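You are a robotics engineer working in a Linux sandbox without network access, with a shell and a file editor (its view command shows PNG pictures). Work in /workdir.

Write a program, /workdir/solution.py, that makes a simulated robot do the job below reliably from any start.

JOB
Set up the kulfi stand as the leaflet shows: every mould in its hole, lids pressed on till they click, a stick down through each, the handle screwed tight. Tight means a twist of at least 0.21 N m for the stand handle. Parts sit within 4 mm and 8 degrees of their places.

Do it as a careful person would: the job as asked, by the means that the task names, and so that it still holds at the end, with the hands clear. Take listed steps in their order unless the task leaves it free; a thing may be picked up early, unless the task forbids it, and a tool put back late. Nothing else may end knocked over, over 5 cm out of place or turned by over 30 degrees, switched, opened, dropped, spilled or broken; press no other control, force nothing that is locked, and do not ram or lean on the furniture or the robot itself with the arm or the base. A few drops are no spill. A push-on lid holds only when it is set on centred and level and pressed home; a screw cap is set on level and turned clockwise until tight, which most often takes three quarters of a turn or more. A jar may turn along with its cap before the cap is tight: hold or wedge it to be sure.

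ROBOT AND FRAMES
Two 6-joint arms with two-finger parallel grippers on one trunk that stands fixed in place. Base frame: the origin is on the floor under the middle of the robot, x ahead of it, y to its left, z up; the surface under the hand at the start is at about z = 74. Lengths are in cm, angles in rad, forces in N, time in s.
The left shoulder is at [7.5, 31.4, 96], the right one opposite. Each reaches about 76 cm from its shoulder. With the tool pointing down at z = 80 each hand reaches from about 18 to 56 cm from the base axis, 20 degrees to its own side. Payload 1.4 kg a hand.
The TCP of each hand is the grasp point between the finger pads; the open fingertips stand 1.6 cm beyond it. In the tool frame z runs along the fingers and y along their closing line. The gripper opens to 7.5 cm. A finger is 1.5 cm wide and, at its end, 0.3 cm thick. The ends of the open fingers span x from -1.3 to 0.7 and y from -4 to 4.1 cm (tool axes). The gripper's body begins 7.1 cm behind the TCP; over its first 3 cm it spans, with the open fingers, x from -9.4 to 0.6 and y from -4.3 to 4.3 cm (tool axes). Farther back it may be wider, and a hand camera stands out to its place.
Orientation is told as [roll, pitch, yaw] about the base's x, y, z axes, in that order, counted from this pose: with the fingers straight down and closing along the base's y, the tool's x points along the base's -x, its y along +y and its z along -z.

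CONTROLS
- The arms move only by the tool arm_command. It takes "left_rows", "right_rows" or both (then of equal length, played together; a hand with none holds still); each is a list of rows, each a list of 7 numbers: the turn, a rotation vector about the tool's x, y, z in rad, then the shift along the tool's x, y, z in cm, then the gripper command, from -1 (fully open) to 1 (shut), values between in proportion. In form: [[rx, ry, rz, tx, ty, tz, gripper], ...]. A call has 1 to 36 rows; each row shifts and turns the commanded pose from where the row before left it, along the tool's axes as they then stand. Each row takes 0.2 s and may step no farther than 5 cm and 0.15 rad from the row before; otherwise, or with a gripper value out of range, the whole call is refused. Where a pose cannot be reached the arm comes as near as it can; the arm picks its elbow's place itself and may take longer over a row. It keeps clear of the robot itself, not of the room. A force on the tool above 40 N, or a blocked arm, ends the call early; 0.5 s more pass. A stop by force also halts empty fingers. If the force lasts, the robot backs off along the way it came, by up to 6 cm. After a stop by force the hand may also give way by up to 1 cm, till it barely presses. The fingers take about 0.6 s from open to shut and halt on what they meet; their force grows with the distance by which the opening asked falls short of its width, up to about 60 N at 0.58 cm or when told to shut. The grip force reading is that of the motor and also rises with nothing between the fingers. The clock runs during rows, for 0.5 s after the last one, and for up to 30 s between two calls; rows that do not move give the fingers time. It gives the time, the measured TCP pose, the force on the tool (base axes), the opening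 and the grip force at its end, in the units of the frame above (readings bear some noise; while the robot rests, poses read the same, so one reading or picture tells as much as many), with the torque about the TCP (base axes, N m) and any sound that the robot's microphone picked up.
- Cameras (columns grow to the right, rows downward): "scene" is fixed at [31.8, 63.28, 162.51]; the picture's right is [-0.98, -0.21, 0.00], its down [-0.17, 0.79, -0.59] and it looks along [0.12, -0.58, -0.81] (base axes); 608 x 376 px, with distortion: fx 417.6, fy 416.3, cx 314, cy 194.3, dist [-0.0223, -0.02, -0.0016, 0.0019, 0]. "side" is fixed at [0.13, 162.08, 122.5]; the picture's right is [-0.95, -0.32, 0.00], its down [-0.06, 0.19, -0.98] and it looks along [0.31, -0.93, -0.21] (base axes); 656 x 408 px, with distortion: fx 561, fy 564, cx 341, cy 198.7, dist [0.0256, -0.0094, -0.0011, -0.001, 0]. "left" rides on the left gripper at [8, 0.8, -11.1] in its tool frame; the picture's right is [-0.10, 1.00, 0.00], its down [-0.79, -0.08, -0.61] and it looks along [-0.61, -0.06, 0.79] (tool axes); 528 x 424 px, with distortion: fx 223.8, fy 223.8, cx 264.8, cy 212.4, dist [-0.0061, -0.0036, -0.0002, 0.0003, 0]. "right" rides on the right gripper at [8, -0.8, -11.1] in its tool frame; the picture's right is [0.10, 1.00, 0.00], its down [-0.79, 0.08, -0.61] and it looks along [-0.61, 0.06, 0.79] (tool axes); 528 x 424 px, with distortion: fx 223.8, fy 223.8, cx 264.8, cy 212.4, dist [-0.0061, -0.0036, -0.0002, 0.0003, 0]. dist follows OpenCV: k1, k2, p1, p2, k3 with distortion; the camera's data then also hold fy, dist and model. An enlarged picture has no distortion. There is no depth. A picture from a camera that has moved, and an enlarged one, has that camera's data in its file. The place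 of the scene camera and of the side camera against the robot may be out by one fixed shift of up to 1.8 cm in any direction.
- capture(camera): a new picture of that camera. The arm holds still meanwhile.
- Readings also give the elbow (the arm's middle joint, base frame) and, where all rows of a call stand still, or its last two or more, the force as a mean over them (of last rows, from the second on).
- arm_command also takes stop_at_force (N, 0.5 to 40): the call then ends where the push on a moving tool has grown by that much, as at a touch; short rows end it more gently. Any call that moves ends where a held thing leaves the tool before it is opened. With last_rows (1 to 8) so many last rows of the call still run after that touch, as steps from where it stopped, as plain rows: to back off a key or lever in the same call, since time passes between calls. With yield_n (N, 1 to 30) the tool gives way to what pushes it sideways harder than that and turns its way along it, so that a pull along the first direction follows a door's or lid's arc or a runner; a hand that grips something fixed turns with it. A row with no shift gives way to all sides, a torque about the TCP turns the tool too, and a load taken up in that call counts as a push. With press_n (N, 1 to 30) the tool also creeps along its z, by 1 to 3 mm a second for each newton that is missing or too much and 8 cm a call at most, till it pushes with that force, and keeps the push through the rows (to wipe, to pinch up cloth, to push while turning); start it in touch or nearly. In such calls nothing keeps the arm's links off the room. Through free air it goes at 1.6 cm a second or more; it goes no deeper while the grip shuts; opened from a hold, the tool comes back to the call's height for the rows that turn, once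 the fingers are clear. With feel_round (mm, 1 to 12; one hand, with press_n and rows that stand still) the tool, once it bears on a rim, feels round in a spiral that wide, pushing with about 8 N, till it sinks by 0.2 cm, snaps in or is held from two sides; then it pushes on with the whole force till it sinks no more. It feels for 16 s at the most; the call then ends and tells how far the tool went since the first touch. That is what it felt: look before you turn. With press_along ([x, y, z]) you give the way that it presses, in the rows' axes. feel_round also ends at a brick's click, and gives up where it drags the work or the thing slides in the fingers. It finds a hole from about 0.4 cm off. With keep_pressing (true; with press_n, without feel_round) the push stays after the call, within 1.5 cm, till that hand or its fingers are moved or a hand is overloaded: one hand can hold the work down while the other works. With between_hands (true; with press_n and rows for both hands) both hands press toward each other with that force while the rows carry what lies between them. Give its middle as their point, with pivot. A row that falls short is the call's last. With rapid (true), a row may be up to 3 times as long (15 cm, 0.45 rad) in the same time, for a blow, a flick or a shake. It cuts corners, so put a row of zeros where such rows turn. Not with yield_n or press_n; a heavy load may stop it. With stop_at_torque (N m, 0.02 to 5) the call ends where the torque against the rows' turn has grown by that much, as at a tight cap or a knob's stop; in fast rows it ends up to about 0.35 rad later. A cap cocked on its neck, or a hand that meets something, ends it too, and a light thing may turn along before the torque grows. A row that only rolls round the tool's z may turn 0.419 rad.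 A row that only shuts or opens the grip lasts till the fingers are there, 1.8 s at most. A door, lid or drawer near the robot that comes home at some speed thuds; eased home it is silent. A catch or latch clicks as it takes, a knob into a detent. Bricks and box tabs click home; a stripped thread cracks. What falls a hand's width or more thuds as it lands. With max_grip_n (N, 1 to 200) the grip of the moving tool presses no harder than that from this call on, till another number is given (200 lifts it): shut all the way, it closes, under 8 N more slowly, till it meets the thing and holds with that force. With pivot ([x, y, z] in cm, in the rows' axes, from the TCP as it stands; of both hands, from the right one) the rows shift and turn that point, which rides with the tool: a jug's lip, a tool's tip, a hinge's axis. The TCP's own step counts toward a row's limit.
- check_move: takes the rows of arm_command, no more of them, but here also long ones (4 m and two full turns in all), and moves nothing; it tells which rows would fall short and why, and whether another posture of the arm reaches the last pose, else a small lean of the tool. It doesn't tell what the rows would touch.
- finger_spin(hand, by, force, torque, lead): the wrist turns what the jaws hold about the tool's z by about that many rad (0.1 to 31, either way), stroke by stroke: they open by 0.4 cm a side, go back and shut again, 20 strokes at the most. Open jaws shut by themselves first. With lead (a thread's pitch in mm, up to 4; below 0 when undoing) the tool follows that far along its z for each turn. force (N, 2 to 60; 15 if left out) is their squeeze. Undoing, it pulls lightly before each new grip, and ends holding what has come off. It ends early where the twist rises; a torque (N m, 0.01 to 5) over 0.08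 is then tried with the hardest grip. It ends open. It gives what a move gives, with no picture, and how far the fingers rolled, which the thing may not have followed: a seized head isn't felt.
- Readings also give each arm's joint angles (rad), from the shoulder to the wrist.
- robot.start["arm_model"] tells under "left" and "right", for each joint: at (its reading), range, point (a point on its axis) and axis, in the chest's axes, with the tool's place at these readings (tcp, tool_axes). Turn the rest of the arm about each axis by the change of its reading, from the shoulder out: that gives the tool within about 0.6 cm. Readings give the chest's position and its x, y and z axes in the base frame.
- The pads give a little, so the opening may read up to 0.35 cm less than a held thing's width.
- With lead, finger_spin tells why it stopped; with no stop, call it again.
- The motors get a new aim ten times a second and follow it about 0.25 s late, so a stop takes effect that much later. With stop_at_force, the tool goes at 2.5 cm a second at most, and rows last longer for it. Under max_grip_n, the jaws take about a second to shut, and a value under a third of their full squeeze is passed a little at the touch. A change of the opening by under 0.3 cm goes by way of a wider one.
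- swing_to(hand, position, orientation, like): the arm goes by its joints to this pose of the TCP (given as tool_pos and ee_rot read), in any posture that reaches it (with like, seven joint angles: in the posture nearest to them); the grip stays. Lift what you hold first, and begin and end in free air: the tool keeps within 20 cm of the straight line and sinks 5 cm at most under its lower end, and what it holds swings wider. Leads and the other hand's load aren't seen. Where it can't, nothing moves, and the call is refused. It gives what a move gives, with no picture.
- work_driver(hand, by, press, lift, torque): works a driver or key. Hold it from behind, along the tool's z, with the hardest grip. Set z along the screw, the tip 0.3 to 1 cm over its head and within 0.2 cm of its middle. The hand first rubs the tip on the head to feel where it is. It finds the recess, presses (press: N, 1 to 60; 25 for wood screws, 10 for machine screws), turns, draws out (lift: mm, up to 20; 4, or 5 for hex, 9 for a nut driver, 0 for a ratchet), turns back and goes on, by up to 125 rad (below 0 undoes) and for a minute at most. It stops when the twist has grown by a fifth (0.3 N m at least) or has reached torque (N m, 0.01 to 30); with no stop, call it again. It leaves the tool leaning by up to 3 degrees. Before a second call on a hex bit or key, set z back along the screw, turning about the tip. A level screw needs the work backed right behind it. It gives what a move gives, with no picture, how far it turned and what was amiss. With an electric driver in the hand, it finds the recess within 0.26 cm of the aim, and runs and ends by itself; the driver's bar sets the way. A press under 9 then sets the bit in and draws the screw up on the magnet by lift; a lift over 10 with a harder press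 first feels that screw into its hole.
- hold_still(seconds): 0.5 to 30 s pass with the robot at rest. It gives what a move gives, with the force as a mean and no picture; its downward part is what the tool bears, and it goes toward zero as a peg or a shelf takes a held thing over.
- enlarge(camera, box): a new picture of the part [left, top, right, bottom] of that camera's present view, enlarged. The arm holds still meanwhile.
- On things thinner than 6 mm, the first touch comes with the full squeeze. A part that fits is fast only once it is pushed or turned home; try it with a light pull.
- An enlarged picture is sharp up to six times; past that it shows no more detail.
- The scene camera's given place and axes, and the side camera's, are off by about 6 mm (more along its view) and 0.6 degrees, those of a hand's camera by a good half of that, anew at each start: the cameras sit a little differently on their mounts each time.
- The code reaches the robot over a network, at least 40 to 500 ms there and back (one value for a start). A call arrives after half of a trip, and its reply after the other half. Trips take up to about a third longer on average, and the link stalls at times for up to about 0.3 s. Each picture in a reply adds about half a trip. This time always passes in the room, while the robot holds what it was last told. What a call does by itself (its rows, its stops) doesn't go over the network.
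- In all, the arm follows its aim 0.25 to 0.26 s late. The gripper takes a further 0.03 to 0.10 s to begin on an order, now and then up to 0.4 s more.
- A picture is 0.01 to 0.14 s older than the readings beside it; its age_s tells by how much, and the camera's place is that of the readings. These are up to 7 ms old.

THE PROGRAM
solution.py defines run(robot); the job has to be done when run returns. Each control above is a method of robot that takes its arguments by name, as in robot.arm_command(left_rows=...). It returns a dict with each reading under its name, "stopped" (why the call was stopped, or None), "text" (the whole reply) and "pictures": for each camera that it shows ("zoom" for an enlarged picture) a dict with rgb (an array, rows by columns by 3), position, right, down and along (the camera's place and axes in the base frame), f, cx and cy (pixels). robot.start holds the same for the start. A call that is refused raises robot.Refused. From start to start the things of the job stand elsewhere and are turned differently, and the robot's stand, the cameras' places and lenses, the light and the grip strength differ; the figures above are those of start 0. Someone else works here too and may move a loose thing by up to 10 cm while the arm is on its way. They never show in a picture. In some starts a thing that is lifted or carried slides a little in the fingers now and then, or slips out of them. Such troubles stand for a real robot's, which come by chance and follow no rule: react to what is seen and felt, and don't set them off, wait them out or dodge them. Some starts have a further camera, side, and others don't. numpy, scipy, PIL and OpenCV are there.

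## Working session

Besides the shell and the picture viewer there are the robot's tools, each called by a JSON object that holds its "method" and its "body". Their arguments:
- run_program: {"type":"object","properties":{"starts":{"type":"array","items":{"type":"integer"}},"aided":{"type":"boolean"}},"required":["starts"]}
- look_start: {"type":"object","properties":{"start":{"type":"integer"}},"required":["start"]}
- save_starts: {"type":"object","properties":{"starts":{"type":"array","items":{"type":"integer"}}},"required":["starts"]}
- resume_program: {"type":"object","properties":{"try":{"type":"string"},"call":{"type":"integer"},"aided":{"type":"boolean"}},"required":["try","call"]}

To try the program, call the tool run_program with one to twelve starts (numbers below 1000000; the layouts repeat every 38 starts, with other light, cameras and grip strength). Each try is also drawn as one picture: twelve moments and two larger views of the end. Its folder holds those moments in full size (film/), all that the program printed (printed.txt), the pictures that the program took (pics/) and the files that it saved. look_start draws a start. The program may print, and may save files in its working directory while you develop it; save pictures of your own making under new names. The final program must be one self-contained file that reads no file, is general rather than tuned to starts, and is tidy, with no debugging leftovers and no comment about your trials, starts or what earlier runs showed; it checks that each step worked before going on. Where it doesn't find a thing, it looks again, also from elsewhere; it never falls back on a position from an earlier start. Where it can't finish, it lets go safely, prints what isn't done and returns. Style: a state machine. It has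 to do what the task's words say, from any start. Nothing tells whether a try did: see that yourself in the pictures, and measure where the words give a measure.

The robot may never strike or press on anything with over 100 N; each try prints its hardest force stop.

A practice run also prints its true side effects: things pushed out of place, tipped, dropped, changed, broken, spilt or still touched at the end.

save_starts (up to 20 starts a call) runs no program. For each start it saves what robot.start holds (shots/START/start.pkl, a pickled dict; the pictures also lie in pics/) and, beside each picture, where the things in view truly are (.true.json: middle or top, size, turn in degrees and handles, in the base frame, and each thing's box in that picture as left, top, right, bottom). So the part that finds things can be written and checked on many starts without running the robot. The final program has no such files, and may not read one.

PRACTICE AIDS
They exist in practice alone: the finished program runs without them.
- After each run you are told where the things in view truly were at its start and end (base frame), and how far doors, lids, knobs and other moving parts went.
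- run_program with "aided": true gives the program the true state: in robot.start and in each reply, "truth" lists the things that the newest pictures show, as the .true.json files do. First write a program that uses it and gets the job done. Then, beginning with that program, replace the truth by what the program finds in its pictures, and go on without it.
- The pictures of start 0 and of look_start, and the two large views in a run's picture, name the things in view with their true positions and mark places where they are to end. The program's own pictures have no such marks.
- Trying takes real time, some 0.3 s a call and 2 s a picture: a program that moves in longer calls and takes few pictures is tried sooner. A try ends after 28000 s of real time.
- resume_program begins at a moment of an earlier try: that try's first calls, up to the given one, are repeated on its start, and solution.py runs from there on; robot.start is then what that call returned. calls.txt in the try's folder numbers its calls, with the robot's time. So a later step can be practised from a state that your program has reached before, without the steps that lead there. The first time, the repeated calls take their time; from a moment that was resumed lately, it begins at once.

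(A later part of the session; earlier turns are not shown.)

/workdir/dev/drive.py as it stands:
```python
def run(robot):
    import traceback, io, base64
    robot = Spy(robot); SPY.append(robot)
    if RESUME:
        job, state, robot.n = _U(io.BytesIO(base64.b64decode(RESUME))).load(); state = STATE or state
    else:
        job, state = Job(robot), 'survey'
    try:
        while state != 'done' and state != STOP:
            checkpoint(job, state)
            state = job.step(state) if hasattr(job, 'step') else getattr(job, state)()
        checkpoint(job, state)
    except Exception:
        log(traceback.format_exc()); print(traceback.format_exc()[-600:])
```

```bash
cd /workdir; cat src/d_hand.py src/e_world.py
```

```text
# ---------------------------------------------------------------- arms

class Hand:
    """One arm. Its frame lies between the fingertips, with the tool's axes.

    errors: joint zeros (6), sag (3), foot shift (3) and lean (2), camera shift (3) and
    turn (3), and a remainder (6) that holds only near the present pose.
    """
    JOINTS = [0, 1, 3, 4, 5, 6]
    STIFFNESS = np.array([80.0, 78.0, 85.0, 13.0, 10.0, 10.0])
    DOUBT = np.r_[0.008, 0.012, 0.008, 0.05, 0.025, 0.04, [0.012] * 3, 1.2, 0.7, 0.5, [0.012] * 2,
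                  [0.35] * 3, [0.006] * 3, [0.06] * 3, [0.0025] * 3]

    def __init__(self, robot, side):
        self.robot, self.side, self.partner = robot, side, None
        start = robot.start
        model = start["arm_model"][side]
        chest = Pose(start["chest position"], np.array(start["chest axes"]).T)
        self.q0 = np.array(model["at"])[self.JOINTS]
        self.limits = np.array(model["range"])[self.JOINTS]
        self.hinges = chest.carry(np.array(model["point"])[self.JOINTS])
        self.axes = unit(np.array(model["axis"])[self.JOINTS] @ chest.R.T)
        self.tool0 = chest @ Pose(model["tcp"], Rotation.from_matrix(np.array(model["tool_axes"]).T).as_matrix())
        self.foot = self.hinges[0]
        self.errors, self.slot = np.zeros(len(self.DOUBT)), None
        self.q, self.load, self.grasp, self.opening, self.travelled = self.q0, None, None, OPEN, 0.0
        self.note(start)
        self.command, self.lead, self.held_width, self.sounds = self.reading, np.zeros(6), 0.0, []
        self.lens = View(start["pictures"][side], self)
        self.mount = self.reading.inverse() @ self.lens.pose
        self.tips = self.mount.inverse() @ Pose(UP * 1.6)

    # -- kinematics

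    def forward(self, q):
        """The tool's pose as the motors would read it, and its change with each joint."""
        link, axes, hinges = Pose(), [], []
        for axis, hinge, angle in zip(self.axes, self.hinges, q - self.q0):
            axes.append(link.R @ axis)
            hinges.append(link.carry(hinge))
            link = link @ Pose().turned(axis * angle, hinge)
        tool = link @ self.tool0
        return tool, np.r_[np.cross(axes, tool.p - np.array(hinges)).T, np.array(axes).T]

    def camera(self, q=None):
        """The camera's true pose, and its change with each of the errors."""
        q, e = self.q if q is None else q, self.errors
        levers = self.forward(q)[1][2, 1:4] / 30
        tool, joints = self.forward(q + e[:6] + np.r_[0, e[6:9] * levers, 0, 0])
        tool = tool.turned(np.r_[e[12:14], 0], self.foot).moved(e[9:12])
        camera = (tool @ Pose(e[14:17], turn_by(e[17:20])) @ self.mount).moved(e[20:23], e[23:26])

        def turns(axes, pivot):
            return np.r_[np.cross(axes.T, camera.p - pivot).T, axes]

        joints = turns(joints[3:], tool.p) + np.r_[joints[:3], np.zeros((3, 6))]
        return camera, np.c_[joints, joints[:, 1:4] * levers, np.eye(6)[:, :3], turns(np.eye(3)[:, :2], self.foot),
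                             np.r_[tool.R, np.zeros((3, 3))], turns(tool.R, tool.p), np.eye(6)]

    def frame(self, q=None):
        return self.camera(q)[0] @ self.tips

    def solve(self, goal, pose_at, q=None):
        """Joint angles at which pose_at gives the goal, and what is left over."""
        q = (self.q if q is None else q).copy()
        scale = np.r_[1, 1, 1, 20, 20, 20]
        for _ in range(40):
            gap = pose_at(q).gap_to(goal) * scale
            if length(gap) < 0.004:
                break
            J = self.forward(q)[1] * scale[:, None]
            step = np.linalg.solve(J.T @ J + 0.1 * np.eye(6), J.T @ gap)
            q += step * min(1.0, 0.3 / np.abs(step).max())
        return q, length(gap)

    def joints_for(self, frame, spare=0.0):
        """Joint angles that put the fingertips at this frame; None if the arm has not so much room to spare."""
        seed = np.array([(bearing(frame.p - self.foot)) * self.axes[0, 2], 0.6, 1.2, 1.0, np.pi / 2, 0.0])
        q, left_over = self.solve(frame, self.frame, seed)
        low, high = self.limits.T.copy()
        low[1:3] = -0.6, 0.4 + spare
        return q if left_over < 0.05 and np.all((q > low + spare) & (q < high - spare)) else None

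    def reaches(self, *frames, spare=0.1):
        return all(self.joints_for(frame, spare) is not None for frame in frames)

    def within_reach(self, frame):
        """The frame, leaning out by as much more as the arm needs to get there."""
        side = np.cross(unit(flat(frame.p - self.foot)), UP)
        leaning = (frame.moved(0.0, side * angle) for angle in np.radians([0, 2, 5, 9, 14, 20, -5, -10]))
        return next(filter(self.reaches, leaning), frame)

    def stance(self, point, pitch, turn=0.0):
        """Fingertips at a point, leaning out by pitch, turned from the arm's own heading by turn."""
        azimuth = bearing(np.asarray(point) - self.foot) + turn
        return Pose(point, turn_by(UP * azimuth) @ turn_by([0, -pitch, 0]) @ TOOL_DOWN)

    def bodies(self):
        frame = self.frame()
        return [Body("palm", frame)] + [
            Body(name, frame @ Pose([0, side * self.width / 2, 0])) for name, side in (("finger-", -1), ("finger+", 1))]

    # -- readings

    def note(self, reply):
        turn = Rotation.from_euler("xyz", reply[self.side + "_ee_rot"]).as_matrix()
        self.q = np.array(reply[self.side + "_joint angles"])[self.JOINTS]
        self.read(Pose(reply[self.side + "_tool_pos"], turn @ TOOL_DOWN))
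        self.width = reply[self.side + "_gripper_width"]
        self.force = np.array(reply[self.side + "_contact_force"])
        self.torque = np.array(reply[self.side + "_ft_torque"])
        self.reply = reply

    def read(self, tool):
        self.reading = tool
        self.q = self.solve(tool, lambda q: self.forward(q)[0])[0]
        if self.load:
            self.load.pose = self.frame() @ self.load.in_hand

    def picture(self, points=None, most=6.0):
        """A picture; with points, enlarged to the part that shows them."""
        if points is None:
            picture = self.robot.capture(camera=self.side)["pictures"][self.side]
        else:
            self.lens.pose = self.camera()[0]
            uv, size = self.lens.pixels(np.asarray(points)), self.lens.size
            half = size / 2 * np.clip((np.ptp(uv, axis=0) / size).max(), 1 / most, 1.0)
            middle = np.clip((uv.min(0) + uv.max(0)) / 2, half, size - half)
            box = [int(v) for v in np.r_[np.ceil(middle - half), np.floor(middle + half)]]
            picture = self.robot.enlarge(camera=self.side, box=box)["pictures"]["zoom"]
        view = View(picture, self)
        drift = self.mount.gap_to(self.reading.inverse() @ view.pose) / 2
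        self.mount = self.mount.moved(drift[:3], drift[3:])
        self.read(view.pose @ self.mount.inverse())
        return view

    # -- motion

    def rows_to(self, tools, step, turn, pause):
        """Rows along straight lines through these poses, each with the pose that it ends at."""
        here = self.command
        for tool, stride in zip(tools, np.broadcast_to(step, len(tools))):
            gap = here.gap_to(tool)
            count = int(max(np.ceil(length(gap[:3]) / stride), np.ceil(length(gap[3:]) / turn), 1))
            self.travelled += length(gap[:3]) + 20 * length(gap[3:])
            for _ in range(count):
                row = np.r_[gap[3:] @ here.R, gap[:3] @ here.R] / count
                here = here.moved(gap[:3] / count, gap[3:] / count)
                yield row, here
            yield from [(np.zeros(6), here)] * pause

    def play(self, tools, step=3.0, turn=0.12, pause=0, rest=0, **options):
        """Commands the tool through these poses, as the motors read them."""
        grip = float(np.clip(1 - 2 * self.opening / OPEN, -1, 1))
        plan = list(self.rows_to(tools, step, turn, pause))
        plan += [(np.zeros(6), plan[-1][1] if plan else self.command)] * rest
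        for first in range(0, len(plan), 36):
            rows, poses = zip(*plan[first:first + 36])
            reply = self.robot.arm_command(**{self.side + "_rows": [[*map(float, row), grip] for row in rows]}, **options)
            cut_short = reply["stopped"] or "out of reach" in reply["text"]
            self.take_in(reply, None if cut_short or "press_n" in options else poses[-1])
            if cut_short:
                break
        return reply

    def take_in(self, reply, command=None):
        self.note(reply)
        self.partner.note(reply)
        self.command = command or self.reading
        self.sounds += [line for line in reply["text"].splitlines() if line.startswith("heard")]
        if self.load and self.width < 0.9 * self.held_width - 0.2:
            log('   SLIP', self.load.kind, self.load.p, self.width, self.held_width)
            raise Slip(f"the {self.load.kind} slipped out of the {self.side} hand")

    def astray(self):
        """In free air: whether the robot's aim has parted from the sum of the rows, as it may after a row fell short."""
        gap = self.command.gap_to(self.reading)
        return length(gap[:3]) > 1.0 or length(gap[3:]) > 0.035

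    def joints(self, frame):
        q = self.joints_for(frame)
        if q is None:
            raise Trouble(f"the {self.side} hand cannot reach {frame.p.round(1)}")
        return q

    def tool_at(self, q):
        return self.forward(q + self.lead)[0]

    def go(self, *frames, **options):
        return self.play([self.tool_at(self.joints(frame)) for frame in frames], **options)

    def settle(self, frame, via=()):
        """Leads the soft joints until the hand is at the frame; gives how far off it still is."""
        q = self.joints(frame)
        way = [self.joints(corner) for corner in via]
        for _ in range(7):
            self.play([self.tool_at(corner) for corner in (*way, q)], step=1.0)
            way, miss = [], frame.p - self.frame().p
            log('     settle', miss, self.lead * 1000)
            if length(miss[:2]) < 0.12 and abs(miss[2]) < 0.15 or length(miss) > 1.0:
                break
            self.lead = np.clip(self.lead + 0.65 * (q - self.q), -0.04, 0.04)
        return length(miss)

    def lower(self, frame, height, within):
        """Brings the load's foot down to this height over where the frame has it, and in line with that.

        The joints' friction changes side at every reversal, so the hand is only steered while it sinks.
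        """
        foot, rises = self.load.in_hand.p, 0
        for _ in range(20):
            miss = self.load.p - frame.carry(foot)
            log('     lower', miss, self.lead * 1000)
            aims = self.solve(self.command, lambda q: self.forward(q)[0])[0]
            self.lead = np.clip(aims - 0.65 * self.q - 0.35 * self.joints(frame.moved(UP * miss[2])), -0.05, 0.05)
            if miss[2] > height + 0.1:
                self.go(frame.moved(UP * min(miss[2] - 0.28, 0.8 + 0.2 * miss[2])), step=0.7)
            elif length(miss[:2]) > within and rises < 2:
                self.go(frame.moved(UP * (height + 1.5)), frame.moved(UP * (height + 0.6)), step=0.7, pause=1)
                rises += 1
            else:
                return
        raise Trouble(f"the {self.load.kind} does not come down")

    def roll(self, angle, pace, **options):
        """Turns the wrist alone; clockwise from above while the fingers point down."""
        halves = [self.command @ Pose(R=turn_by(UP * angle * share)) for share in (0.5, 1.0)]
        return self.play(halves, turn=pace, **options)

    def press(self, q, newtons):
        """Aims past the joint angles q by just what the soft joints need to push straight down."""
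        levers = self.forward(q)[1][2] / 100
        self.play([self.forward(q - newtons * levers / self.STIFFNESS)[0]], step=0.6, turn=0.04, rest=1)

    def grip(self, opening, force=None):
        self.opening = opening
        self.play([], rest=2, **({"max_grip_n": force} if force else {}))
# ---------------------------------------------------------------- what stands where

CLEAR, SEEN, FAIR, FAINT = 0.56, 0.5, 0.42, 0.33  # how well the pictures must bear a thing out
Guess = namedtuple("Guess", "shift rise lean slide", defaults=[0.0] * 4)


class World:
    """The things' poses and the arms' errors, with their joint uncertainty."""

    def __init__(self, hands):
        self.hands, self.bodies = hands, []
        self.cov = np.zeros((0, 0))
        for hand in hands:
            self.enrol(hand, Hand.DOUBT)

    def enrol(self, member, doubt):
        size = len(self.cov)
        member.slot = np.arange(size, size + len(doubt))
        self.cov = np.pad(self.cov, (0, len(doubt)))
        self.forget(member.slot, doubt)

    def forget(self, slot, doubt):
        self.cov[slot, :] = self.cov[:, slot] = 0
        self.cov[slot, slot] = np.square(doubt)

    def add(self, body, doubt):
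        self.bodies.append(body)
        self.enrol(body, doubt)
        return body

    def drop(self, body):
        self.bodies = [other for other in self.bodies if other is not body]

    def snapshot(self):
        return (self.cov.copy(), [hand.errors.copy() for hand in self.hands],
                [(body, body.pose, body.in_hand) for body in self.bodies])

    def restore(self, snapshot):
        cov, errors, bodies = snapshot
        self.cov, self.bodies = cov.copy(), [body for body, _, _ in bodies]
        for body, pose, in_hand in bodies:
            body.pose, body.in_hand = pose, in_hand
        for hand, error in zip(self.hands, errors):
            hand.errors = error.copy()
            hand.read(hand.reading)

    def loosen(self, bodies, shift=0.0, spin=0.0, lean=0.0, rise=0.0, pivot=None):
        """Allows that these bodies have moved, all as one."""
        pivot = bodies[0].p if pivot is None else pivot
        effect = np.zeros((len(self.cov), 6))
        for body in bodies:
            effect[body.slot] = np.eye(6)
            effect[body.slot[:3], 3:] = np.cross(np.eye(3), body.p - pivot).T
        effect *= [shift, shift, rise, lean, lean, spin]
        self.cov += effect @ effect.T

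    def of_kind(self, kind):
        return [body for body in self.bodies if body.kind == kind]

    def one(self, kind):
        return self.of_kind(kind)[0]

    def hand_bodies(self):
        return [body for hand in self.hands for body in hand.bodies()]

    def blockers(self, view):
        return [body for body in self.bodies if body.shape.solids] + (view.hands or self.hand_bodies())

    def floor_at(self, points):
        """The height of the table, a tray or the mounted plate under these points."""
        level = np.full(np.shape(points)[:-1], TABLE)
        for body in self.bodies:
            across = body.pose.local(points)[..., :2]
            if body.kind in TRAY_SIZES:
                level[np.abs(across).max(-1) < TRAY_SIZES[body.kind]] = TABLE + TRAY_HEIGHT
            elif body.kind == "plate" and body.mouth:
                level[np.linalg.norm(across, axis=-1) < RIM_RADIUS] = body.p[2] + PLATE_TOP
        return level

    def clearance(self, points, ignore):
        """How near these points come to the things."""
        return min([body.clearance(points) for body in self.bodies
                    if body not in ignore and length(flat(body.p - points[0])) < 32], default=np.inf)

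    def aim(self, views):
        for view in views:
            view.pose = view.eye.camera()[0] if view.eye else view.pose

    def keep(self, view):
        """Unties a fitted picture from its arm, which may then move on, and explains away the known edges in it."""
        view.hands, view.eye = self.hand_bodies(), None
        view.mute(view.marks(self.bodies, self.blockers(view), spacing=1.5))
        return view

    def pictures(self, hands, points=None):
        """New pictures; what has moved since the last ones is a little less sure."""
        for hand in self.hands:
            remainder = hand.slot[20:]
            if hand.travelled > 6:
                hand.errors[20:] = 0
                self.forget(remainder, Hand.DOUBT[20:])
                self.cov[hand.slot, hand.slot] += (0.01 * Hand.DOUBT) ** 2
            elif hand.travelled:
                self.cov[remainder, remainder] += (0.5 * Hand.DOUBT[20:]) ** 2
            hand.travelled = 0.0
            hand.read(hand.reading)
        for body in self.bodies:
            self.cov[body.slot[:2], body.slot[:2]] += 0.004 ** 2
        return [hand.picture(points) for hand in hands]

    def correct(self, step):
        for body in self.bodies:
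            body.nudge(step[body.slot])
            if body.holder:
                body.in_hand = body.holder.frame().inverse() @ body.pose
        for hand in self.hands:
            hand.errors = hand.errors + step[hand.slot]
            hand.read(hand.reading)

    def pin(self, view, body, place):
        """Takes in that the body shows on the line of sight to this place."""
        camera, effect = view.eye.camera()
        ray = place - camera.p
        across = np.eye(3)[:2] - np.outer(ray[:2] / ray[2], UP)
        H = np.zeros((2, len(self.cov)))
        H[:, body.slot[:3]] = across
        H[:, view.eye.slot] = -across @ (effect[:3] + np.cross(effect[3:].T, ray).T)
        gain = self.cov @ H.T @ np.linalg.inv(H @ self.cov @ H.T + np.eye(2) * (0.008 * length(ray)) ** 2)
        self.cov = self.cov - gain @ H @ self.cov
        self.correct(gain @ across @ (place - body.p))

    def fit(self, views, bodies=None, rounds=(3.0, 2.0, 1.2, 0.6, 0.3, 0.0), blockers=None):
        """Brings the things and the arms' errors in line with the edges in these pictures."""
        bodies = self.bodies if bodies is None else bodies
        known, change = np.linalg.inv(self.cov), np.zeros(len(self.cov))
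        for sigmas in rounds:
            cameras = {hand: hand.camera() for hand in self.hands}
            self.aim(views)
            seen, pull = np.zeros_like(known), np.zeros(len(known))
            for view in views:
                marks = view.marks(bodies, self.blockers(view) if blockers is None else blockers)
                if not len(marks.uv):
                    continue
                J = self.sensitivity(view, marks, cameras)
                grain = 0.5 + 0.015 * view.per_cm(marks.points)
                reach = np.clip(sigmas * np.sqrt(np.sum(J @ self.cov * J, 1)), 3 * grain, 24)
                offset, clarity = view.offsets(marks, reach)
                weight = marks.weight * clarity / (1 + (3 * offset / reach) ** 2) / (reach / 1.5) ** 2
                seen += J.T @ (J * weight[:, None])
                pull += J.T @ (weight * offset)
            step = np.linalg.solve(known + seen, pull - known @ change)
            change += step
            self.correct(step)
        self.cov = np.linalg.inv(known + seen)
        self.cov = (self.cov + self.cov.T) / 2
        self.judge(views, bodies)

    def follow(self, views, body, pivot, guesses):
        """Fits the pictures under each guess of how this body has strayed, and keeps the best."""
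        before, results = self.snapshot(), []
        for guess in guesses:
            self.restore(before)
            body.pose = body.pose.moved(-guess.slide * body.pose.axis)
            self.loosen([body], shift=guess.shift, rise=guess.rise, lean=guess.lean, pivot=pivot)
            self.fit(views)
            log('      guess', tuple(guess), round(body.support, 3), body.p)
            handicap = 0.0 if not results else 0.04 if body.support > SEEN else 0.15
            results.append((body.support - handicap, self.snapshot()))
            if body.support > 0.75:
                break
        self.restore(max(results, key=lambda result: result[0])[1])
        self.judge(views, self.bodies)

    def sensitivity(self, view, marks, cameras):
        """How each mark moves across its edge with each unknown."""
        slope = np.stack([np.sum((view.pixels(marks.points + 0.01 * e) - marks.uv) * marks.normal, 1) * 100
                          for e in np.eye(3)], 1)

        def rigid(rows, pivot):
            return np.c_[slope[rows], np.cross(marks.points[rows] - pivot, slope[rows])]

        J = np.zeros((len(slope), len(self.cov)))
        if view.eye:
            camera, effect = cameras[view.eye]
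            J[:, view.eye.slot] = -rigid(slice(None), camera.p) @ effect
        for body in set(marks.owner):
            rows = np.flatnonzero(marks.owner == body)
            J[np.ix_(rows, body.slot)] = rigid(rows, body.p)
            if body.holder:
                camera, effect = cameras[body.holder]
                J[np.ix_(rows, body.holder.slot)] += rigid(rows, camera.p) @ effect
        return J

    def judge(self, views, bodies):
        """Notes for each body how much of it should show, and how well the pictures bear it out."""
        self.aim(views)
        total = {body: np.zeros(2) for body in bodies}
        for view in views:
            marks = view.marks(bodies, self.blockers(view))
            if len(marks.uv):
                any_ground = np.array([[bool(b.holder or b.mouth and b.kind == "stick")] for b in marks.owner])
                plain = marks._replace(look=marks.look * ~any_ground)
                agreement = np.maximum(view.agreement(marks, marks.uv, 1.0), view.agreement(plain, marks.uv, 1.0))
                for body in set(marks.owner):
                    rows = marks.owner == body
                    total[body] += [marks.weight[rows] @ agreement[rows], marks.weight[rows].sum()]
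        for body, (agreed, weight) in total.items():
            body.support, body.shown = agreed / max(weight, 1e-6), weight

    def candidates(self, view, figure, centre, radius, spins=(0.0,), z=None, allowed=None, coarse=1.0, ignore=()):
        """Poses within radius of centre at which a figure, a list of (kind, pose), may stand; the best first."""
        self.aim([view])
        blockers = [b for b in self.blockers(view) if b not in ignore and (b.holder or b.mouth or b.kind != figure[0][0])]
        steps, tile = np.arange(-5, 6) * 0.3 * coarse, 3.0 * coarse
        offsets = np.arange(-np.ceil(radius / tile), np.ceil(radius / tile) + 1) * tile
        raised, found = figure[0][1].carry(SHAPES[figure[0][0]].middle), []
        for middle in flat(centre) + grid(offsets, offsets, [0.0]):
            middle[2] = self.floor_at(middle) if z is None else z
            places = middle + grid(steps, steps, [0.0])
            places = places[np.linalg.norm(flat(places - centre), axis=1) <= radius]
            places = places[allowed(places)] if allowed else places
            if not len(places) or not view.inside(view.pixels(middle + raised)):
                continue
            for spin in spins:
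                pose = Pose(middle, turn_by(UP * spin))
                bodies = [Body(kind, pose @ place) for kind, place in figure]
                scores = view.rate(bodies, places - middle, blockers, 1.5 * coarse)
                found.append((float(scores.max()), Pose(places[scores.argmax()], pose.R)))
        found.sort(key=lambda item: -item[0])
        apart = []
        for score, pose in found:
            if all(length(flat(pose.p - other.p)) > 2.0 or pose.R[0] @ other.R[0] < 0 for _, other in apart):
                apart.append((score, pose))
        return apart
```

```bash
cd /workdir; cat src/f_eyes.py src/g_moves.py; cat dev/build.py
```

```text
# ---------------------------------------------------------------- finding things

RIGHT_TRAY, LEFT_TRAY, MIDDLE = np.array([[47.0, -21.0, TABLE], [44.0, 31.0, TABLE], [50.0, 6.0, TABLE]])
LOOKOUTS = {
    "right": [((30, -23, 98), 24, 0), ((38, -14, 95), 20, -20), ((36, -30, 92), 30, 35), ((40, -8, 93), 22, 10)],
    "left": [((28, 31, 100), 24, 0), ((36, 20, 98), 25, 25), ((36, 38, 98), 32, -30), ((38, 16, 94), 22, -10)],
}


def doubt_of(kind, shift):
    lean = 0.025 if kind == "stick" else 0.002
    return [shift, shift, 0.03, lean, lean, 0.08]


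def occupied(world, kind, place, but=None):
    return any(body is not but and not body.holder and body.kind not in TRAY_SIZES
               and length(flat(body.p - place)) < max(TRAITS[kind].radius + TRAITS[body.kind].radius - 0.8, 2.0)
               for body in world.bodies)


def black_knob(view, height=HANDLE_TOP - 0.8):
    """A test of places: does a black knob show at this height above them?"""
    limit = 0.3 * np.percentile(view.channels[..., 0], 85)
    spots = UP * (height + np.linspace(-0.8, 0.8, 5))[:, None, None]
    return lambda places: np.median(view.sample(view.channels, view.pixels(places + spots))[..., 0], 0) < limit


def discover(world, view, kind, centre, radius, **options):
    """Adds the things of a kind that this picture shows and that are not known yet."""
    traits = TRAITS[kind]
    if len(world.of_kind(kind)) == traits.count:
        return
    found = world.candidates(view, [(kind, Pose())], centre, radius, traits.spins, **options)
    camera = view.pose
    for score, pose in found[:14]:
        if score < 0.35 or len(world.of_kind(kind)) == traits.count:
            break
        place = view.eye.camera()[0].carry(camera.local(pose.p))
        if traits.radius and occupied(world, kind, place):
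            continue
        before = world.snapshot()
        body = world.add(Body(kind, pose), doubt_of(kind, 20.0))
        world.pin(view, body, place)
        world.fit([view], [body])
        log('   try', kind, round(score,2), pose.p, '->', body.p, round(body.support,2), round(body.shown))
        if body.support < SEEN:
            world.restore(before)


def best_first(bodies):
    return sorted(bodies, key=lambda body: -body.support)


def is_new(body, others):
    return all(length(body.middle - other.middle) > 3.5 for other in others)


def hunches(world, views, kind, centre, radius):
    """The poses that single pictures suggest for a part, each at the distance that suits the others; the best first."""
    rests, found = [(Pose(), TRAITS[kind].spins, 1.0)], []
    for slope in (SLOPES[kind], 0.6, 1.1, -0.75, -np.pi / 2) if kind in SLOPES else ():
        count = np.ceil((52 if kind == "stick" else 30) * np.cos(slope))
        rests.append((lying(kind, 0.9, slope), 2 * np.pi * np.arange(count) / count, 1.4))
    for view, (rest, spins, coarse) in product(views, rests):
        allowed = black_knob(view, rest.carry(UP * 0.9 * HANDLE_TOP)[2]) if kind == "handle" else None
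        for _, pose in world.candidates(view, [(kind, rest)], centre, radius, spins, centre[2], allowed, coarse)[:4]:
            body = Body(kind, pose @ rest)
            ray = body.middle - view.pose.p
            shifts = np.arange(-1.4, 3.0, 0.2)[:, None] * ray / ray[2]
            scores = sum(other.rate([body], shifts, world.blockers(other), 2.0) for other in views)
            body.pose, body.support = body.pose.moved(shifts[scores.argmax()]), scores.max()
            found.append(body)
    log('   hunches', centre, ' '.join('%.2f' % b.support for b in best_first(found)[:12]))
    return [body.pose for body in best_first(found)[:12]]


def sighting(world, views, kind, pose):
    """A part, fitted to the kept pictures from this pose."""
    before = world.snapshot()
    body = world.add(Body(kind, pose), [0.3] * 3 + [0.01] * 3)
    world.loosen([body], spin=0.1, lean=0.12, pivot=body.middle)
    world.fit(views, [body], rounds=(3.0, 3.0, 2.0, 2.0, 1.2, 0.6, 0.3, 0.0))
    scores = sorted(view.rate([body], np.zeros((1, 3)), world.blockers(view), 1.3)[0] for view in views)
    log('   again', kind, pose.carry(body.shape.middle), '->', body.middle, body.pose.axis, np.array(scores))
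    world.restore(before)
    body.support = np.mean(scores[-3:])
    return body


def sightings(world, views, kind, poses):
    """The distinct parts that fits from these poses bear out. A gleam can mislead a fit, so each is redone from beside."""
    found = []
    for body in best_first(sighting(world, views, kind, pose) for pose in poses):
        if body.support > FAINT and is_new(body, found):
            beside = [sighting(world, views, kind, body.pose.moved(shift)) for shift in HOLES / 8]
            found.append(best_first([body] + beside)[0])
    return best_first(found)


def recognise(world, view, body, radius):
    """Ties an arm's picture to a known thing that shows within radius of where it should."""
    for score, pose in world.candidates(view, [(body.kind, Pose())], body.p, radius, z=body.p[2])[:1]:
        log('   recognise', body.kind, round(score,2), pose.p, body.p)
        if score > 0.4:
            world.pin(view, body, pose.p)


def mean_support(bodies):
    return sum(body.support * body.shown for body in bodies) / max(sum(body.shown for body in bodies), 1e-6)


def regain(world, views, group, radius):
    """Finds a group of things again that has been shifted or turned as a whole."""
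    origin = Pose(group[0].p)
    figure = [(body.kind, origin.inverse() @ body.pose) for body in group]
    spins = np.radians(np.arange(-30, 30, 6)) if len(group) > 1 else [0.0]
    for score, pose in world.candidates(views[0], figure, origin.p, radius, spins, z=origin.p[2], ignore=group)[:3]:
        before = world.snapshot()
        for body, (_, place) in zip(group, figure):
            body.pose = pose @ place
        world.loosen(group, shift=0.3, spin=0.05)
        world.fit(views)
        log('   regain', round(score, 2), pose.p, turn_of(pose.R), mean_support(group))
        if mean_support(group) > SEEN:
            return True
        world.restore(before)
    return False


def take_stock(world, view):
    """Drops the things that this picture disproves, and adds those that it shows."""
    if world.bodies:
        world.fit([view])
    for body in [b for b in world.bodies if b.kind not in TRAY_SIZES]:
        if body.shown > 12 and body.support < SEEN:
            world.follow([view], body, body.p, [Guess(), Guess(shift=0.8)])
            log('   weak', body.kind, body.p, body.support, body.shown)
            if body.support < FAINT:
                world.drop(body)
    if view.eye.side == "right":
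        discover(world, view, "lid", RIGHT_TRAY, 26, z=TABLE + TRAY_HEIGHT)
        discover(world, view, "plate", RIGHT_TRAY, 20, z=TABLE + TRAY_HEIGHT)
        discover(world, view, "wide tray", RIGHT_TRAY, 10, z=TABLE, coarse=2.5)
    else:
        discover(world, view, "narrow tray", LEFT_TRAY, 10, z=TABLE, coarse=2.5)
        for tray in world.of_kind("narrow tray"):
            discover(world, view, "mould", tray.p, 15,
                     allowed=lambda places: tray.pose.local(places)[:, 0] < RACK_AT[0] - RACK[0] - MOULD_FOOT)
            discover(world, view, "stick", tray.pose.carry(RACK_AT), RACK[1] - 0.5,
                     allowed=lambda places: np.abs(tray.pose.local(places)[:, 0] - RACK_AT[0]) < 0.3)
    discover(world, view, "stand", MIDDLE, 15, z=TABLE)
    discover(world, view, "handle", RIGHT_TRAY, 24, allowed=black_knob(view))


def measure_jaws(world, view):
    """Finds where the fingertips truly are against the hand's camera."""
    hand = view.eye
    first = hand.robot.start["pictures"][hand.side]
    view = View({**first, "rgb": np.maximum(view.rgb, first["rgb"])}, hand)
    before = world.snapshot()
    jaws = world.add(Body("open jaws", hand.frame()), [0.3] * 3 + [0.006] * 3)
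    jaws.holder, jaws.in_hand = hand, Pose()
    world.fit([view], [jaws], rounds=(3.0, 2.0, 1.2, 0.8, 0.5, 0.3, 0.0, 0.0), blockers=[])
    hand.tips = hand.tips @ jaws.in_hand
    log('jaws', hand.side, jaws.in_hand.p, np.degrees(turn_of(jaws.in_hand.R)), jaws.support)
    world.restore(before)


def go_near(world, hand, point, pitch, turn):
    """Goes to a lookout, or a little nearer or farther if the arm has no room for it."""
    frames = [hand.stance(np.add(point, [out, 0, 0]), np.radians(pitch), np.radians(turn)) for out in (0, 2, -2, 4, -4)]
    hand.opening = OPEN
    travel(world, hand, next(filter(hand.reaches, frames), frames[0]))


def survey(world, hand, first_time):
    for number, (point, pitch, turn) in enumerate(LOOKOUTS[hand.side]):
        go_near(world, hand, point, pitch, turn)
        view, = world.pictures([hand])
        if first_time and number == 0:
            measure_jaws(world, view)
            for stand in world.of_kind("stand"):
                recognise(world, view, stand, 9.0)
                for lid in sorted(world.of_kind("lid"), key=lambda lid: length(lid.p - stand.p)):
                    recognise(world, view, lid, 2.5)
        take_stock(world, view)
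        log(hand.side, number, ' '.join('%s:%.2f' % (b.kind[:3], b.support) for b in world.bodies if b.shown > 5))
    go_near(world, hand, *LOOKOUTS[hand.side][0])


# ---------------------------------------------------------------- handling

# For a standing part: the height of the fingertips, its width there, the openings before and after, the squeeze, the lift.
Grasp = namedtuple("Grasp", "height width opening release force lift")
GRASPS = {
    "stand": Grasp(5.9, 0.8, 3.0, 3.0, 40, 3.6),
    "plate": Grasp(0.62, 2.4, 4.6, 4.6, 40, 3.0),
    "mould": Grasp(6.7, 4.4, 6.2, 5.6, 20, 2.0),
    "lid": Grasp(0.4, 5.0, 6.4, 5.8, 30, 2.0),
    "stick": Grasp(10.6, 0.55, 2.4, 2.4, 20, 3.8),
    "handle": Grasp(7.3, 2.9, 5.0, 5.0, 40, 3.2),
}
# For a fallen part: places along its axis where it may be held, the best first, with its width there.
STATIONS = {
    "stand": [(6.2, 0.8)],
    "plate": [(1.25, 2.4)],
    "mould": [(7.7, 4.4), (2.0, 3.3)],
    "lid": [(1.3, 5.0)],
    "stick": [(9.0, 0.55), (12.0, 0.55)],
    "handle": [(8.5, 2.9), (5.2, 0.96), (3.4, 0.96)],
}


class Hold(namedtuple("Hold", "kind station ease roll lean flip")):
    """Fingers astride a fallen part: rolled round its axis from straight above, and at the angle lean to that axis.

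    With less ease they open less and reach less far round it.
    """

    @property
    def grasp(self):
        height, width = STATIONS[self.kind][self.station]
        return GRASPS[self.kind]._replace(height=height, width=width, opening=width + 0.4 + 1.2 * self.ease, release=width + 1.4)

    @property
    def rights(self):
        """Whether the arm can bring the part upright in this hold."""
        return not self.station and self.lean < np.radians(73) and not (self.flip and self.kind == "stick")

    @property
    def serves(self):
        """Whether the part can go to its place in this hold."""
        return self.rights and not self.flip and (self.kind == "stick" or self.lean < np.radians(50))

    def frame(self, pose):
        R = pose.R @ turn_by(UP * (bearing(-UP @ pose.R) + self.roll)) @ turn_by([0, -self.lean, 0])
        R = R @ TOOL_DOWN @ turn_by(UP * self.flip)
        height, width = STATIONS[self.kind][self.station]
        return Pose(pose.carry(UP * height) + min(0.9 * self.ease, 0.28 * width) * R[:, 2], R)


def hand_points(hand, opening):
    """Points on the outside and the lower edges of both fingers, the palm and the camera, in the hand's frame."""
    depth, across, side, outward = grid(np.arange(0, 8.5, 0.6), np.linspace(0, 1, 9), [-1, 1], [0, 0.5, 1]).T
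    x = (0.6 + 0.09 * depth) * (1 - across) - (0.5 + 1.08 * depth) * across
    y = side * (opening / 2 + outward * np.interp(depth, [0, 3, 8.2], [0.25, 0.68, 2.7]))
    palm = grid(np.arange(-9.4, 1.0, 0.8), np.arange(-4.5, 5.0, 0.9), [-8.2])
    wrist = grid([-9.4, 1.2], np.arange(-4.5, 5.0, 1.5), np.arange(-20, -9, 1.5))
    camera = hand.tips.inverse().carry(grid(*[np.linspace(-2.6, 2.6, 5)] * 2, [-3.0, 0.3]))
    return np.r_[np.c_[x, y, -depth][(outward == 1) | (across % 1 == 0)], palm, wrist, camera]


def room_for(world, points, ignore):
    """How much room these points have; the fingertips may just touch what the things stand on."""
    return min(world.clearance(points, ignore), (points[:, 2] - world.floor_at(points)).min() + 0.5)


def roomiest(world, hand, options, opening, ignore, lift):
    """Of these pairs of a cost and a frame, the frame with most room that is in reach also when lifted; or None."""
    points = hand_points(hand, opening)
    rooms = [room_for(world, frame.carry(points), ignore) for _, frame in options]
    rated = [(cost - min(room, 1.0), frame) for (cost, frame), room in zip(options, rooms) if room > -0.2]
    for spare, (cost, frame) in product((0.1, 0.03), sorted(rated, key=lambda option: option[0])):
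        if hand.reaches(frame, frame.moved(UP * lift), spare=spare):
            log('   stance', spare, round(cost, 2), hand.joints(frame), round(room_for(world, frame.carry(points), ignore), 2))
            return frame
    return None


def pitches_for(hand, *points):
    """The least leans at which the fingers reach all these points."""
    pitches = [pitch for pitch in np.radians(np.arange(14, 48, 3))
               if hand.reaches(*(hand.stance(point + unit(flat(point - hand.foot)), pitch) for point in points))]
    return pitches[:7:2]


def skyline(world, hand, way):
    """How high the fingertips must be in these frames to pass, even with a load that has slid down in them."""
    corners = np.concatenate([body.pose.carry(solid) for body in world.bodies if body is not hand.load
                              for solid in body.shape.solids] + [np.zeros((1, 3))])
    outline, heights = hand_points(hand, max(hand.width, hand.opening))[::3], []
    for frame in way:
        points = np.r_[outline @ frame.R.T, drum(0, 0, 6.0)]
        if hand.load:
            pose, top, radius = Pose(R=frame.R) @ hand.load.in_hand, hand.load.shape.top, TRAITS[hand.load.kind].radius
            slide = top - 0.5 - hand.load.in_hand.inverse().p[2]
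            points = np.r_[points, pose.carry(np.r_[drum(-slide, top, radius), drum(-slide, top, radius / 2)])]
        near = cdist(points[:, :2] + frame.p[:2], corners[:, :2]) < 2.9
        tops = np.where(near, np.maximum(corners[:, 2], TABLE + TRAY_HEIGHT), TABLE + TRAY_HEIGHT).max(1)
        heights.append((tops - points[:, 2]).max() + 1.5)
    return np.array(heights)


def travel(world, hand, frame):
    """Goes to the frame by the arm's joints, in an arch over all that stands between."""
    hand.lead = np.zeros(6)
    way = [hand.frame(q) for q in np.linspace(hand.q, hand.joints(hand.within_reach(frame)), 25)]
    levels = np.maximum(skyline(world, hand, way), [other.p[2] for other in way])
    corners, stride = [0], int(np.clip(9 / np.abs(hand.joints(way[-1]) - hand.q).max(), 3, 24))
    while corners[-1] < len(way) - 1:
        ahead = np.arange(1, len(way) - corners[-1])
        slopes = (levels[corners[-1] + ahead] - levels[corners[-1]]) / ahead + 1e-6 * ahead
        reach = min(1 + np.argmax(slopes), stride)
        levels[corners[-1] + reach] = levels[corners[-1]] + reach * slopes.max()
        corners.append(corners[-1] + reach)
    frames = [Pose(at_height(way[i].p, levels[i]), way[i].R) for i in corners]
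    frames = frames[int(levels[0] < way[0].p[2] + 0.1):] + [frame] * int(levels[-1] > frame.p[2] + 0.1)
    steps = [2.0 if other is frame else 3.5 for other in frames]
    hand.go(*map(hand.within_reach, frames), rest=2, step=steps, turn=0.14)
    if hand.astray():
        log('   ASTRAY', hand.command.gap_to(hand.reading))
        hand.command = hand.reading
        hand.go(hand.within_reach(frame), rest=2, step=1.0)


def look_from(world, hand, point, back, height, pitch, asides):
    """Puts the open hand where its camera sees this point, from the first side that it reaches."""
    hand.opening = OPEN
    for aside in np.radians(asides):
        azimuth = bearing(point - hand.foot) + aside
        place = at_height(point - back * heading(azimuth), height)
        frame = hand.stance(place, np.radians(pitch), azimuth - bearing(place - hand.foot))
        if hand.reaches(frame):
            travel(world, hand, frame)
            return True
    return False


def park(world, hand):
    hand.opening = 0.0 if hand.load else OPEN
    travel(world, hand, hand.stance(hand.foot * [0, 1.1, 0] + [26, 0, 100], np.radians(24)))


def frame_for(hand, R, place, axis=UP):
    """The hand's frame, near orientation R, that has its load's foot at this place and its axis this way."""
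    R = turn_onto(R @ hand.load.in_hand.axis, axis) @ R
    return Pose(place - R @ hand.load.in_hand.p, R)


def both_ways(kind, pose):
    """The poses that a part may be taken to have: a stick's ends are alike."""
    return [pose] + [pose @ Pose(UP * STICK_TOP, TOOL_DOWN)] * (kind == "stick")


def gets_at(world, hand, part, pose, hold):
    """Whether the hand has room and reach to take the part in this hold, if the part has this pose."""
    frame = hold.frame(pose)
    points, shut = (frame.carry(hand_points(hand, gap)) for gap in (hold.grasp.opening, hold.grasp.width + 0.6))
    way = [points - back * frame.axis + rise * UP for back, rise in ((0, 0), (2, 0), (4, 0), (4, 4))]
    return (Body(part.kind, pose).clearance(shut) > 0.1 and room_for(world, points, [part]) > 0.2
            and hand.reaches(frame, frame.moved(-4 * frame.axis), frame.moved(UP * 5))
            and world.clearance(np.concatenate(way), [part]) > 0.9 * hold.ease - 0.3)


def best_hold(world, part):
    """The hand, the part's pose and the hold with which a fallen part is best taken up; None if no hand gets at it."""
    leans = [15, 30, 45] + [55, 62, 70, 80, 90, 105, 120, 135] * (part.kind in SLOPES)
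    options = []
    for pose, station, ease, angles in product(both_ways(part.kind, part.pose), range(len(STATIONS[part.kind])), (1.0, 0.5),
                                               np.radians(grid(range(0, 360, 10), leans, [0, 180]))):
        hold = Hold(part.kind, station, ease, *angles)
        frame = hold.frame(pose)
        cost = 2 * abs(frame.R[2, 1]) + 1.5 * frame.axis[2] - 2 * hold.rights - hold.serves + 0.15 * hold.flip
        options += [(cost + 0.5 * station - 6 * ease + 0.02 * length(frame.p - hand.foot), hand, pose, hold)
                    for hand in world.hands if frame.axis[2] < -0.65 and frame.p[1] * np.sign(hand.foot[1]) > -18]
    return next((option[1:] for option in sorted(options, key=lambda option: option[0])
                 if gets_at(world, option[1], part, *option[2:])), None)


def way_out(world, part):
    """The shift that centres a plate's hole on the post that it is over, or takes a part from under the plate's rim."""
    if part.kind == "plate":
        offsets = flat(world.one("stand").p - part.pose.carry(HOLES))
        return next((offset for offset in offsets if length(offset) < HOLE_RADIUS), np.zeros(3))
    spine = part.point(np.linspace(0, part.shape.top, 9)[:, None])
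    for plate in (body for body in world.of_kind("plate") if body.mouth):
        offsets = flat(spine - plate.p)[spine[:, 2] < plate.p[2]]
        nearest = min(offsets, key=length, default=np.zeros(3))
        if length(flat(spine[4] - plate.p)) > RIM_RADIUS - 1:
            return unit(nearest) * np.clip(RIM_RADIUS + TRAITS[part.kind].radius + 0.4 - length(nearest), 0, 4)
    return np.zeros(3)


def berths(world, hand, upright):
    """Free poses for the load, each with the hand's frame there, the best first; lying, its head should point away."""
    load, options = hand.load, []
    for spot in grid(np.arange(34, 55, 3.0), np.sign(hand.foot[1]) * np.arange(-7, 42, 3.0), [0.0]):
        spot[2] = world.floor_at(spot)
        space = min(world.clearance(spot + UP * grid([0.5, 4.0]), [load]) - TRAITS[load.kind].radius, 6.0)
        for turn in np.radians(np.arange(-105, 106, 21)) if spot[2] < TABLE + 2 and space > 1.0 else ():
            pose, near = Pose(spot), hand.stance(spot, 0.0, turn).R
            cost = 0.5 * abs(turn) + 0.02 * length(spot - load.p)
            if not upright:
                pose = Pose(spot, turn_by(UP * bearing(near @ load.in_hand.axis))) @ lying(load.kind, 0.5, SLOPES[load.kind])
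                cost = 0.05 * length(spot - hand.foot) - max(
                    way.axis @ unit(flat(spot - hand.foot)) for way in both_ways(load.kind, pose))
            options.append((cost - 0.15 * space, pose, near))
    points = hand_points(hand, hand.grasp.release)
    for _, pose, near in sorted(options, key=lambda option: option[0]):
        frame, outline = frame_for(hand, near, pose.p, pose.axis), Body(load.kind, pose).box(0.8)
        there = frame.carry(points)
        if not np.ptp(world.floor_at(outline)) and outline[:, 0].min() > NEAR_EDGE and room_for(world, there, [load]) > 0.2 \
                and world.clearance(np.r_[there, outline], [load]) > 0.8 and hand.reaches(frame, frame.moved(UP * 6)):
            yield pose, frame


def berth(world, hand, upright):
    """Where to set the load down: upright if that is asked and may be, else lying, if possible so that it can be righted."""
    load = hand.load
    standing = berths(world, hand, True) if upright and load.kind != "stick" else []
    lying_down = list(islice(berths(world, hand, False), 40)) if load.kind in SLOPES else []
    handy = (option for option in lying_down if any(
        gets_at(world, hand, load, pose, Hold(load.kind, 0, 1.0, 0.0, np.radians(lean), 0.0))
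        for pose, lean in product(both_ways(load.kind, option[0]), (55, 62, 70))))
    for option in chain(standing, handy, lying_down):
        return option
    raise Trouble(f"there is no room to set the {load.kind} down")


def take_hold(world, hand, body):
    """Shuts the fingers on the body and notes how it sits in them."""
    grasp = hand.grasp
    hand.grip(0.0, grasp.force)
    log('   grip', body.kind, hand.width, hand.reply[hand.side + '_grip_force'])
    if abs(hand.width - grasp.width + 0.1) > min(0.42, grasp.width / 2):
        hand.grip(grasp.opening)
        raise Trouble(f"the fingers did not close on the {body.kind} as they should")
    in_hand = hand.frame().inverse() @ body.pose
    body.in_hand = in_hand.moved([0, -in_hand.carry(UP * grasp.height)[1], 0])
    body.holder, hand.load, hand.held_width = hand, body, hand.width
    hand.read(hand.reading)
    world.forget(body.slot, [0.02] * 3 + [0.002, 0.002, 0.05])
    world.loosen([body], shift=0.12, rise=0.1, lean=0.025, pivot=hand.frame().p)


def let_go(world, hand, pose):
    """Opens the fingers and draws them clear of the load, which should come to rest at this pose."""
    body = hand.load
    body.holder = body.in_hand = hand.load = None
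    hand.grip(hand.grasp.release)
    body.pose = pose
    world.forget(body.slot, doubt_of(body.kind, 0.15))
    if body.kind in ("stand", "plate"):
        hand.lead = np.zeros(6)
    withdraw(hand, max(body.box()[:, 2].max() - hand.frame().p[2], 0.0) + 2.5)


def put_down(world, hand, R, pose):
    """Lowers the load gently to this pose, or till something bears it, with the hand near orientation R; lets it go."""
    frame = frame_for(hand, R, pose.p, pose.axis)
    for height in np.arange(3.2, -0.5, -0.5):
        hand.go(frame.moved(UP * height), step=0.3)
        log('     down', round(height, 2), hand.load.p - pose.p)
        if hand.load.p[2] - pose.p[2] > height + 0.8:
            break
    let_go(world, hand, Pose(at_height(hand.load.p, pose.p[2]), pose.R))


def withdraw(hand, height):
    hand.go(hand.within_reach(hand.frame().moved(UP * height)), step=1.5, rest=1)


def slides(load, leeway):
    """Guesses of how a load sits in the fingers: nearly as it did, far from that, or slid down in them."""
    hold = load.shape.top - load.in_hand.inverse().p[2]
    return [Guess(leeway, leeway, 0.2 * leeway), Guess(0.6, 0.6, 0.12)] + [
        Guess(0.25, 0.35, 0.05, slide) for slide in np.arange(0.8, hold + 0.3, 0.8)]
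import sys,glob,base64,re
# usage: build.py [resume=ckfile] [stop=state] [final] extra.py ...
A=sys.argv[1:]; opt=dict(a.split('=') for a in A if '=' in a); extra=[a for a in A if a.endswith('.py')]
src=''.join(open(f).read() for f in sorted(glob.glob(opt.get('src','/workdir/src')+'/[a-z]_*.py')))
if 'final' in A:
    src=''.join(l for l in src.splitlines(True) if not re.match(r'\s*log\(',l) and '# DEV' not in l)
else:
    ck=base64.b64encode(open(opt['resume'],'rb').read()).decode() if 'resume' in opt else None
    src+='\n'+open('/workdir/dev/harness.py').read()+'\nRESUME=%r\nSTOP=%r\nSTATE=%r\n'%(ck,opt.get('stop'),opt.get('state'))+open('/workdir/dev/drive.py').read()
    for f in extra: src+='\n'+open('/workdir/dev/'+f).read()
open('/workdir/solution.py','w').write(src.rstrip()+'\n')
compile(src,'s','exec'); print(len(src.split('\n')),'lines')
```

```bash
cd /workdir; export OMP_NUM_THREADS=1; python dev/build.py; (time timeout 550 python dev/mock.py 0 2>&1 | tail -8) > /tmp/m0.txt 2>&1 & (time timeout 550 python dev/s2.py 58:110 60:583 61:125 58:154 63:114 67:623 2>&1 | tail -30) > /tmp/s2.txt 2>&1 ; wait; cat /tmp/m0.txt /tmp/s2.txt
```

```text
2013 lines
not sure that a handle sits in its place
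the stand is set up; the handle bore a twist of 0.50 N m
0 calls 555 pics 167 time 716 due None

real	0m26.551s
user	0m24.188s
sys	0m0.459s
58:110 mould End() 96s lost [([46.0, 15.3, 75.7], 83), ([45.0, 40.2, 79.6], 0)]
      found mould 0.74 [45.79 15.61 75.79] [ 0.79 -0.6   0.12] 
60:583 handle choose 32s lost []
      found handle 0.71 [34.9   5.65 82.82] [-0.8   0.3   0.52] 
61:125 mould choose 42s lost [([41.1, 16.4, 79.3], 140)]
      found mould 0.77 [40.97 16.33 79.42] [ 0.51  0.42 -0.75] 
58:154 mould choose 39s lost [([45.0, 40.2, 79.6], 0), ([45.0, 29.0, 79.6], 0)]
      found mould 0.79 [44.81 40.6  79.62] [0.01 0.   1.  ] 
      found mould 0.77 [44.83 29.27 79.6 ] [0. 0. 1.] 
63:114 mould choose 70s lost [([39.8, 1.9, 83.8], 0)]
      found mould 0.79 [40.23  2.26 83.93] [-0. -0.  1.] 
67:623 handle End() 29s lost []

real	5m12.605s
user	5m3.187s
sys	0m0.598s
```

```bash
cd /workdir; export OMP_NUM_THREADS=1; grep -nE "DEV|TROUBLE|found|choose fallen|berth|ASTRAY|Traceback" runs/029_start67/log.txt | tail -30; cat dev/s2.py
```

```text
87:  39  107.7 DEV DROP plate 4 19
89:  39  107.7 TROUBLE aim the plate slipped out of the right hand
109:  53  131.0 found plate 0.99 [ 50.98 -21.86  76.04] [-0. -0.  1.] 
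465: 291  730.0 found mould 0.84 [34.35 39.11 79.62] [0.01 0.01 1.  ] 
949: 623 1226.1 DEV DROP handle 6 18
951: 623 1226.1 TROUBLE aim the handle slipped out of the right hand
1006: 672 1365.2 found handle 0.60 [43.7  -3.18 74.58] [-0.93 -0.36  0.06] 
1008: 672 1365.2 choose fallen handle [48.17 -1.46 74.28] [-0.93 -0.36  0.06] right 1 1.0 [340.  90. 180.]
1022: 684 1389.7 berth [ 33.56 -30.77  76.2 ] [0.09 0.99 0.05]
1033: 694 1405.5 choose fallen handle [ 33.73 -30.84  76.2 ] [0.09 0.99 0.05] right 0 1.0 [ 0. 70.  0.]
1043: 702 1425.6 berth [ 43.  -32.   75.2] [0. 0. 1.]
# replays the first place of recorded searches: s2.py run:n ... [v]
import sys,os,glob,io,time; sys.path.insert(0,'/workdir/dev')
from replay import *
os.makedirs('/tmp/s1',exist_ok=True); os.chdir('/tmp/s1')
exec(source('harness.py'))
World.fit=_fit
LINES=[]
def log(*a): LINES.append(' '.join(map(str,a)))
class End(Exception): pass
class Refused(Exception): pass
class Strict:
    class Refused(Exception): pass
    def __init__(s,d): s.C=load_calls(d); s.start=s.C[0][2]; s.n=0; s.t=0
    def nxt(s):
        j=s.n+1
        while j<len(s.C) and s.C[j][0] not in('capture','enlarge'): j+=1
        if j>s.last: raise End
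        return j
    def arm_command(s,**k):
        j=s.nxt()-1
        while s.C[j][0] in('capture','enlarge'): j-=1
        return s.C[j][2]
    def capture(s,**k):
        s.n=s.nxt(); return with_rgb(s.C[s.n][2])
    enlarge=capture
NAME={'mould':'kulfi mould','lid':'lid','stick':'stick','plate':'plate','handle':'handle','stand':'kulfi stand'}
def load(spec,state='search'):
    run,n=spec.split(':'); run=run if '_' in run else '029_start'+run; d='/workdir/runs/'+run; r=Strict(d); SPY[:]=[r]; cks=sorted(glob.glob(d+'/ck/*.pkl'))
    f=[c for c in cks if c.endswith('_%s.pkl'%state) and int(os.path.basename(c)[:4])>=int(n)][0]
    job,state,r.n=_U(open(f,'rb')).load(); r.last=min([int(os.path.basename(g)[:4]) for g in cks if int(os.path.basename(g)[:4])>r.n],default=9999)
    return r,job
def truth(r,kind):
    j=r.n
    while j>0 and 'truth' not in r.C[j][2]: j-=1
    return [(t['centre'],t['tilt']) for t in r.C[j][2].get('truth',[]) if NAME[kind] in t['name']]
if __name__=='__main__':
    V='v' in sys.argv; MOST=int(os.environ.get('MOST',1)); _lr=Job.look_round
    for spec in [a for a in sys.argv[1:] if ':' in a]:
        r,job=load(spec); kind=job.part.kind; count=[0]; keep=[]; LINES.clear(); t0=time.time(); known=[b for b in job.world.of_kind(kind) if b is not job.part]
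        def look_round(self,place):
            if count[0]>=MOST: raise End
            count[0]+=1; w,e=_lr(self,place); keep[:]=e; log('place',place,'%.0fs'%(time.time()-t0)); return w,e
        Job.look_round=look_round
        try: res=job.search()
        except (End,Trouble) as e: res=repr(e)
        T=truth(r,kind); new=[b for b in job.world.of_kind(kind) if b not in known]
        print(spec,kind,res,'%.0fs'%(time.time()-t0),'lost',[c for c in T if all(length(b.point(b.shape.top/2)-c[0])>2 for b in known)],flush=True)
        for l in LINES:
            if V or l.startswith(('found','gone')): print('     ',l)
        if keep: cv2.imwrite('%s.jpg'%spec.replace(':','_'),np.hstack([overlay(job.world,v,None,1) for v in keep])[...,::-1])
```

```bash
cd /workdir; export OMP_NUM_THREADS=1; (for s in 5 12; do timeout 250 python dev/mock.py $s 2>&1 | tail -3; done) > /tmp/m0.txt 2>&1 & (timeout 500 python dev/cover.py 0 mould 20 near 2>&1 | tail -8) > /tmp/c.txt; wait; cat /tmp/m0.txt /tmp/c.txt
```

```text
not sure that a handle sits in its place
the stand is set up; the handle bore a twist of 0.50 N m
5 calls 555 pics 167 time 703 due None
not sure that a handle sits in its place
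the stand is set up; the handle bore a twist of 0.50 N m
12 calls 554 pics 167 time 713 due None
mould near 20 / 20 grips [ 2 13  5]
```

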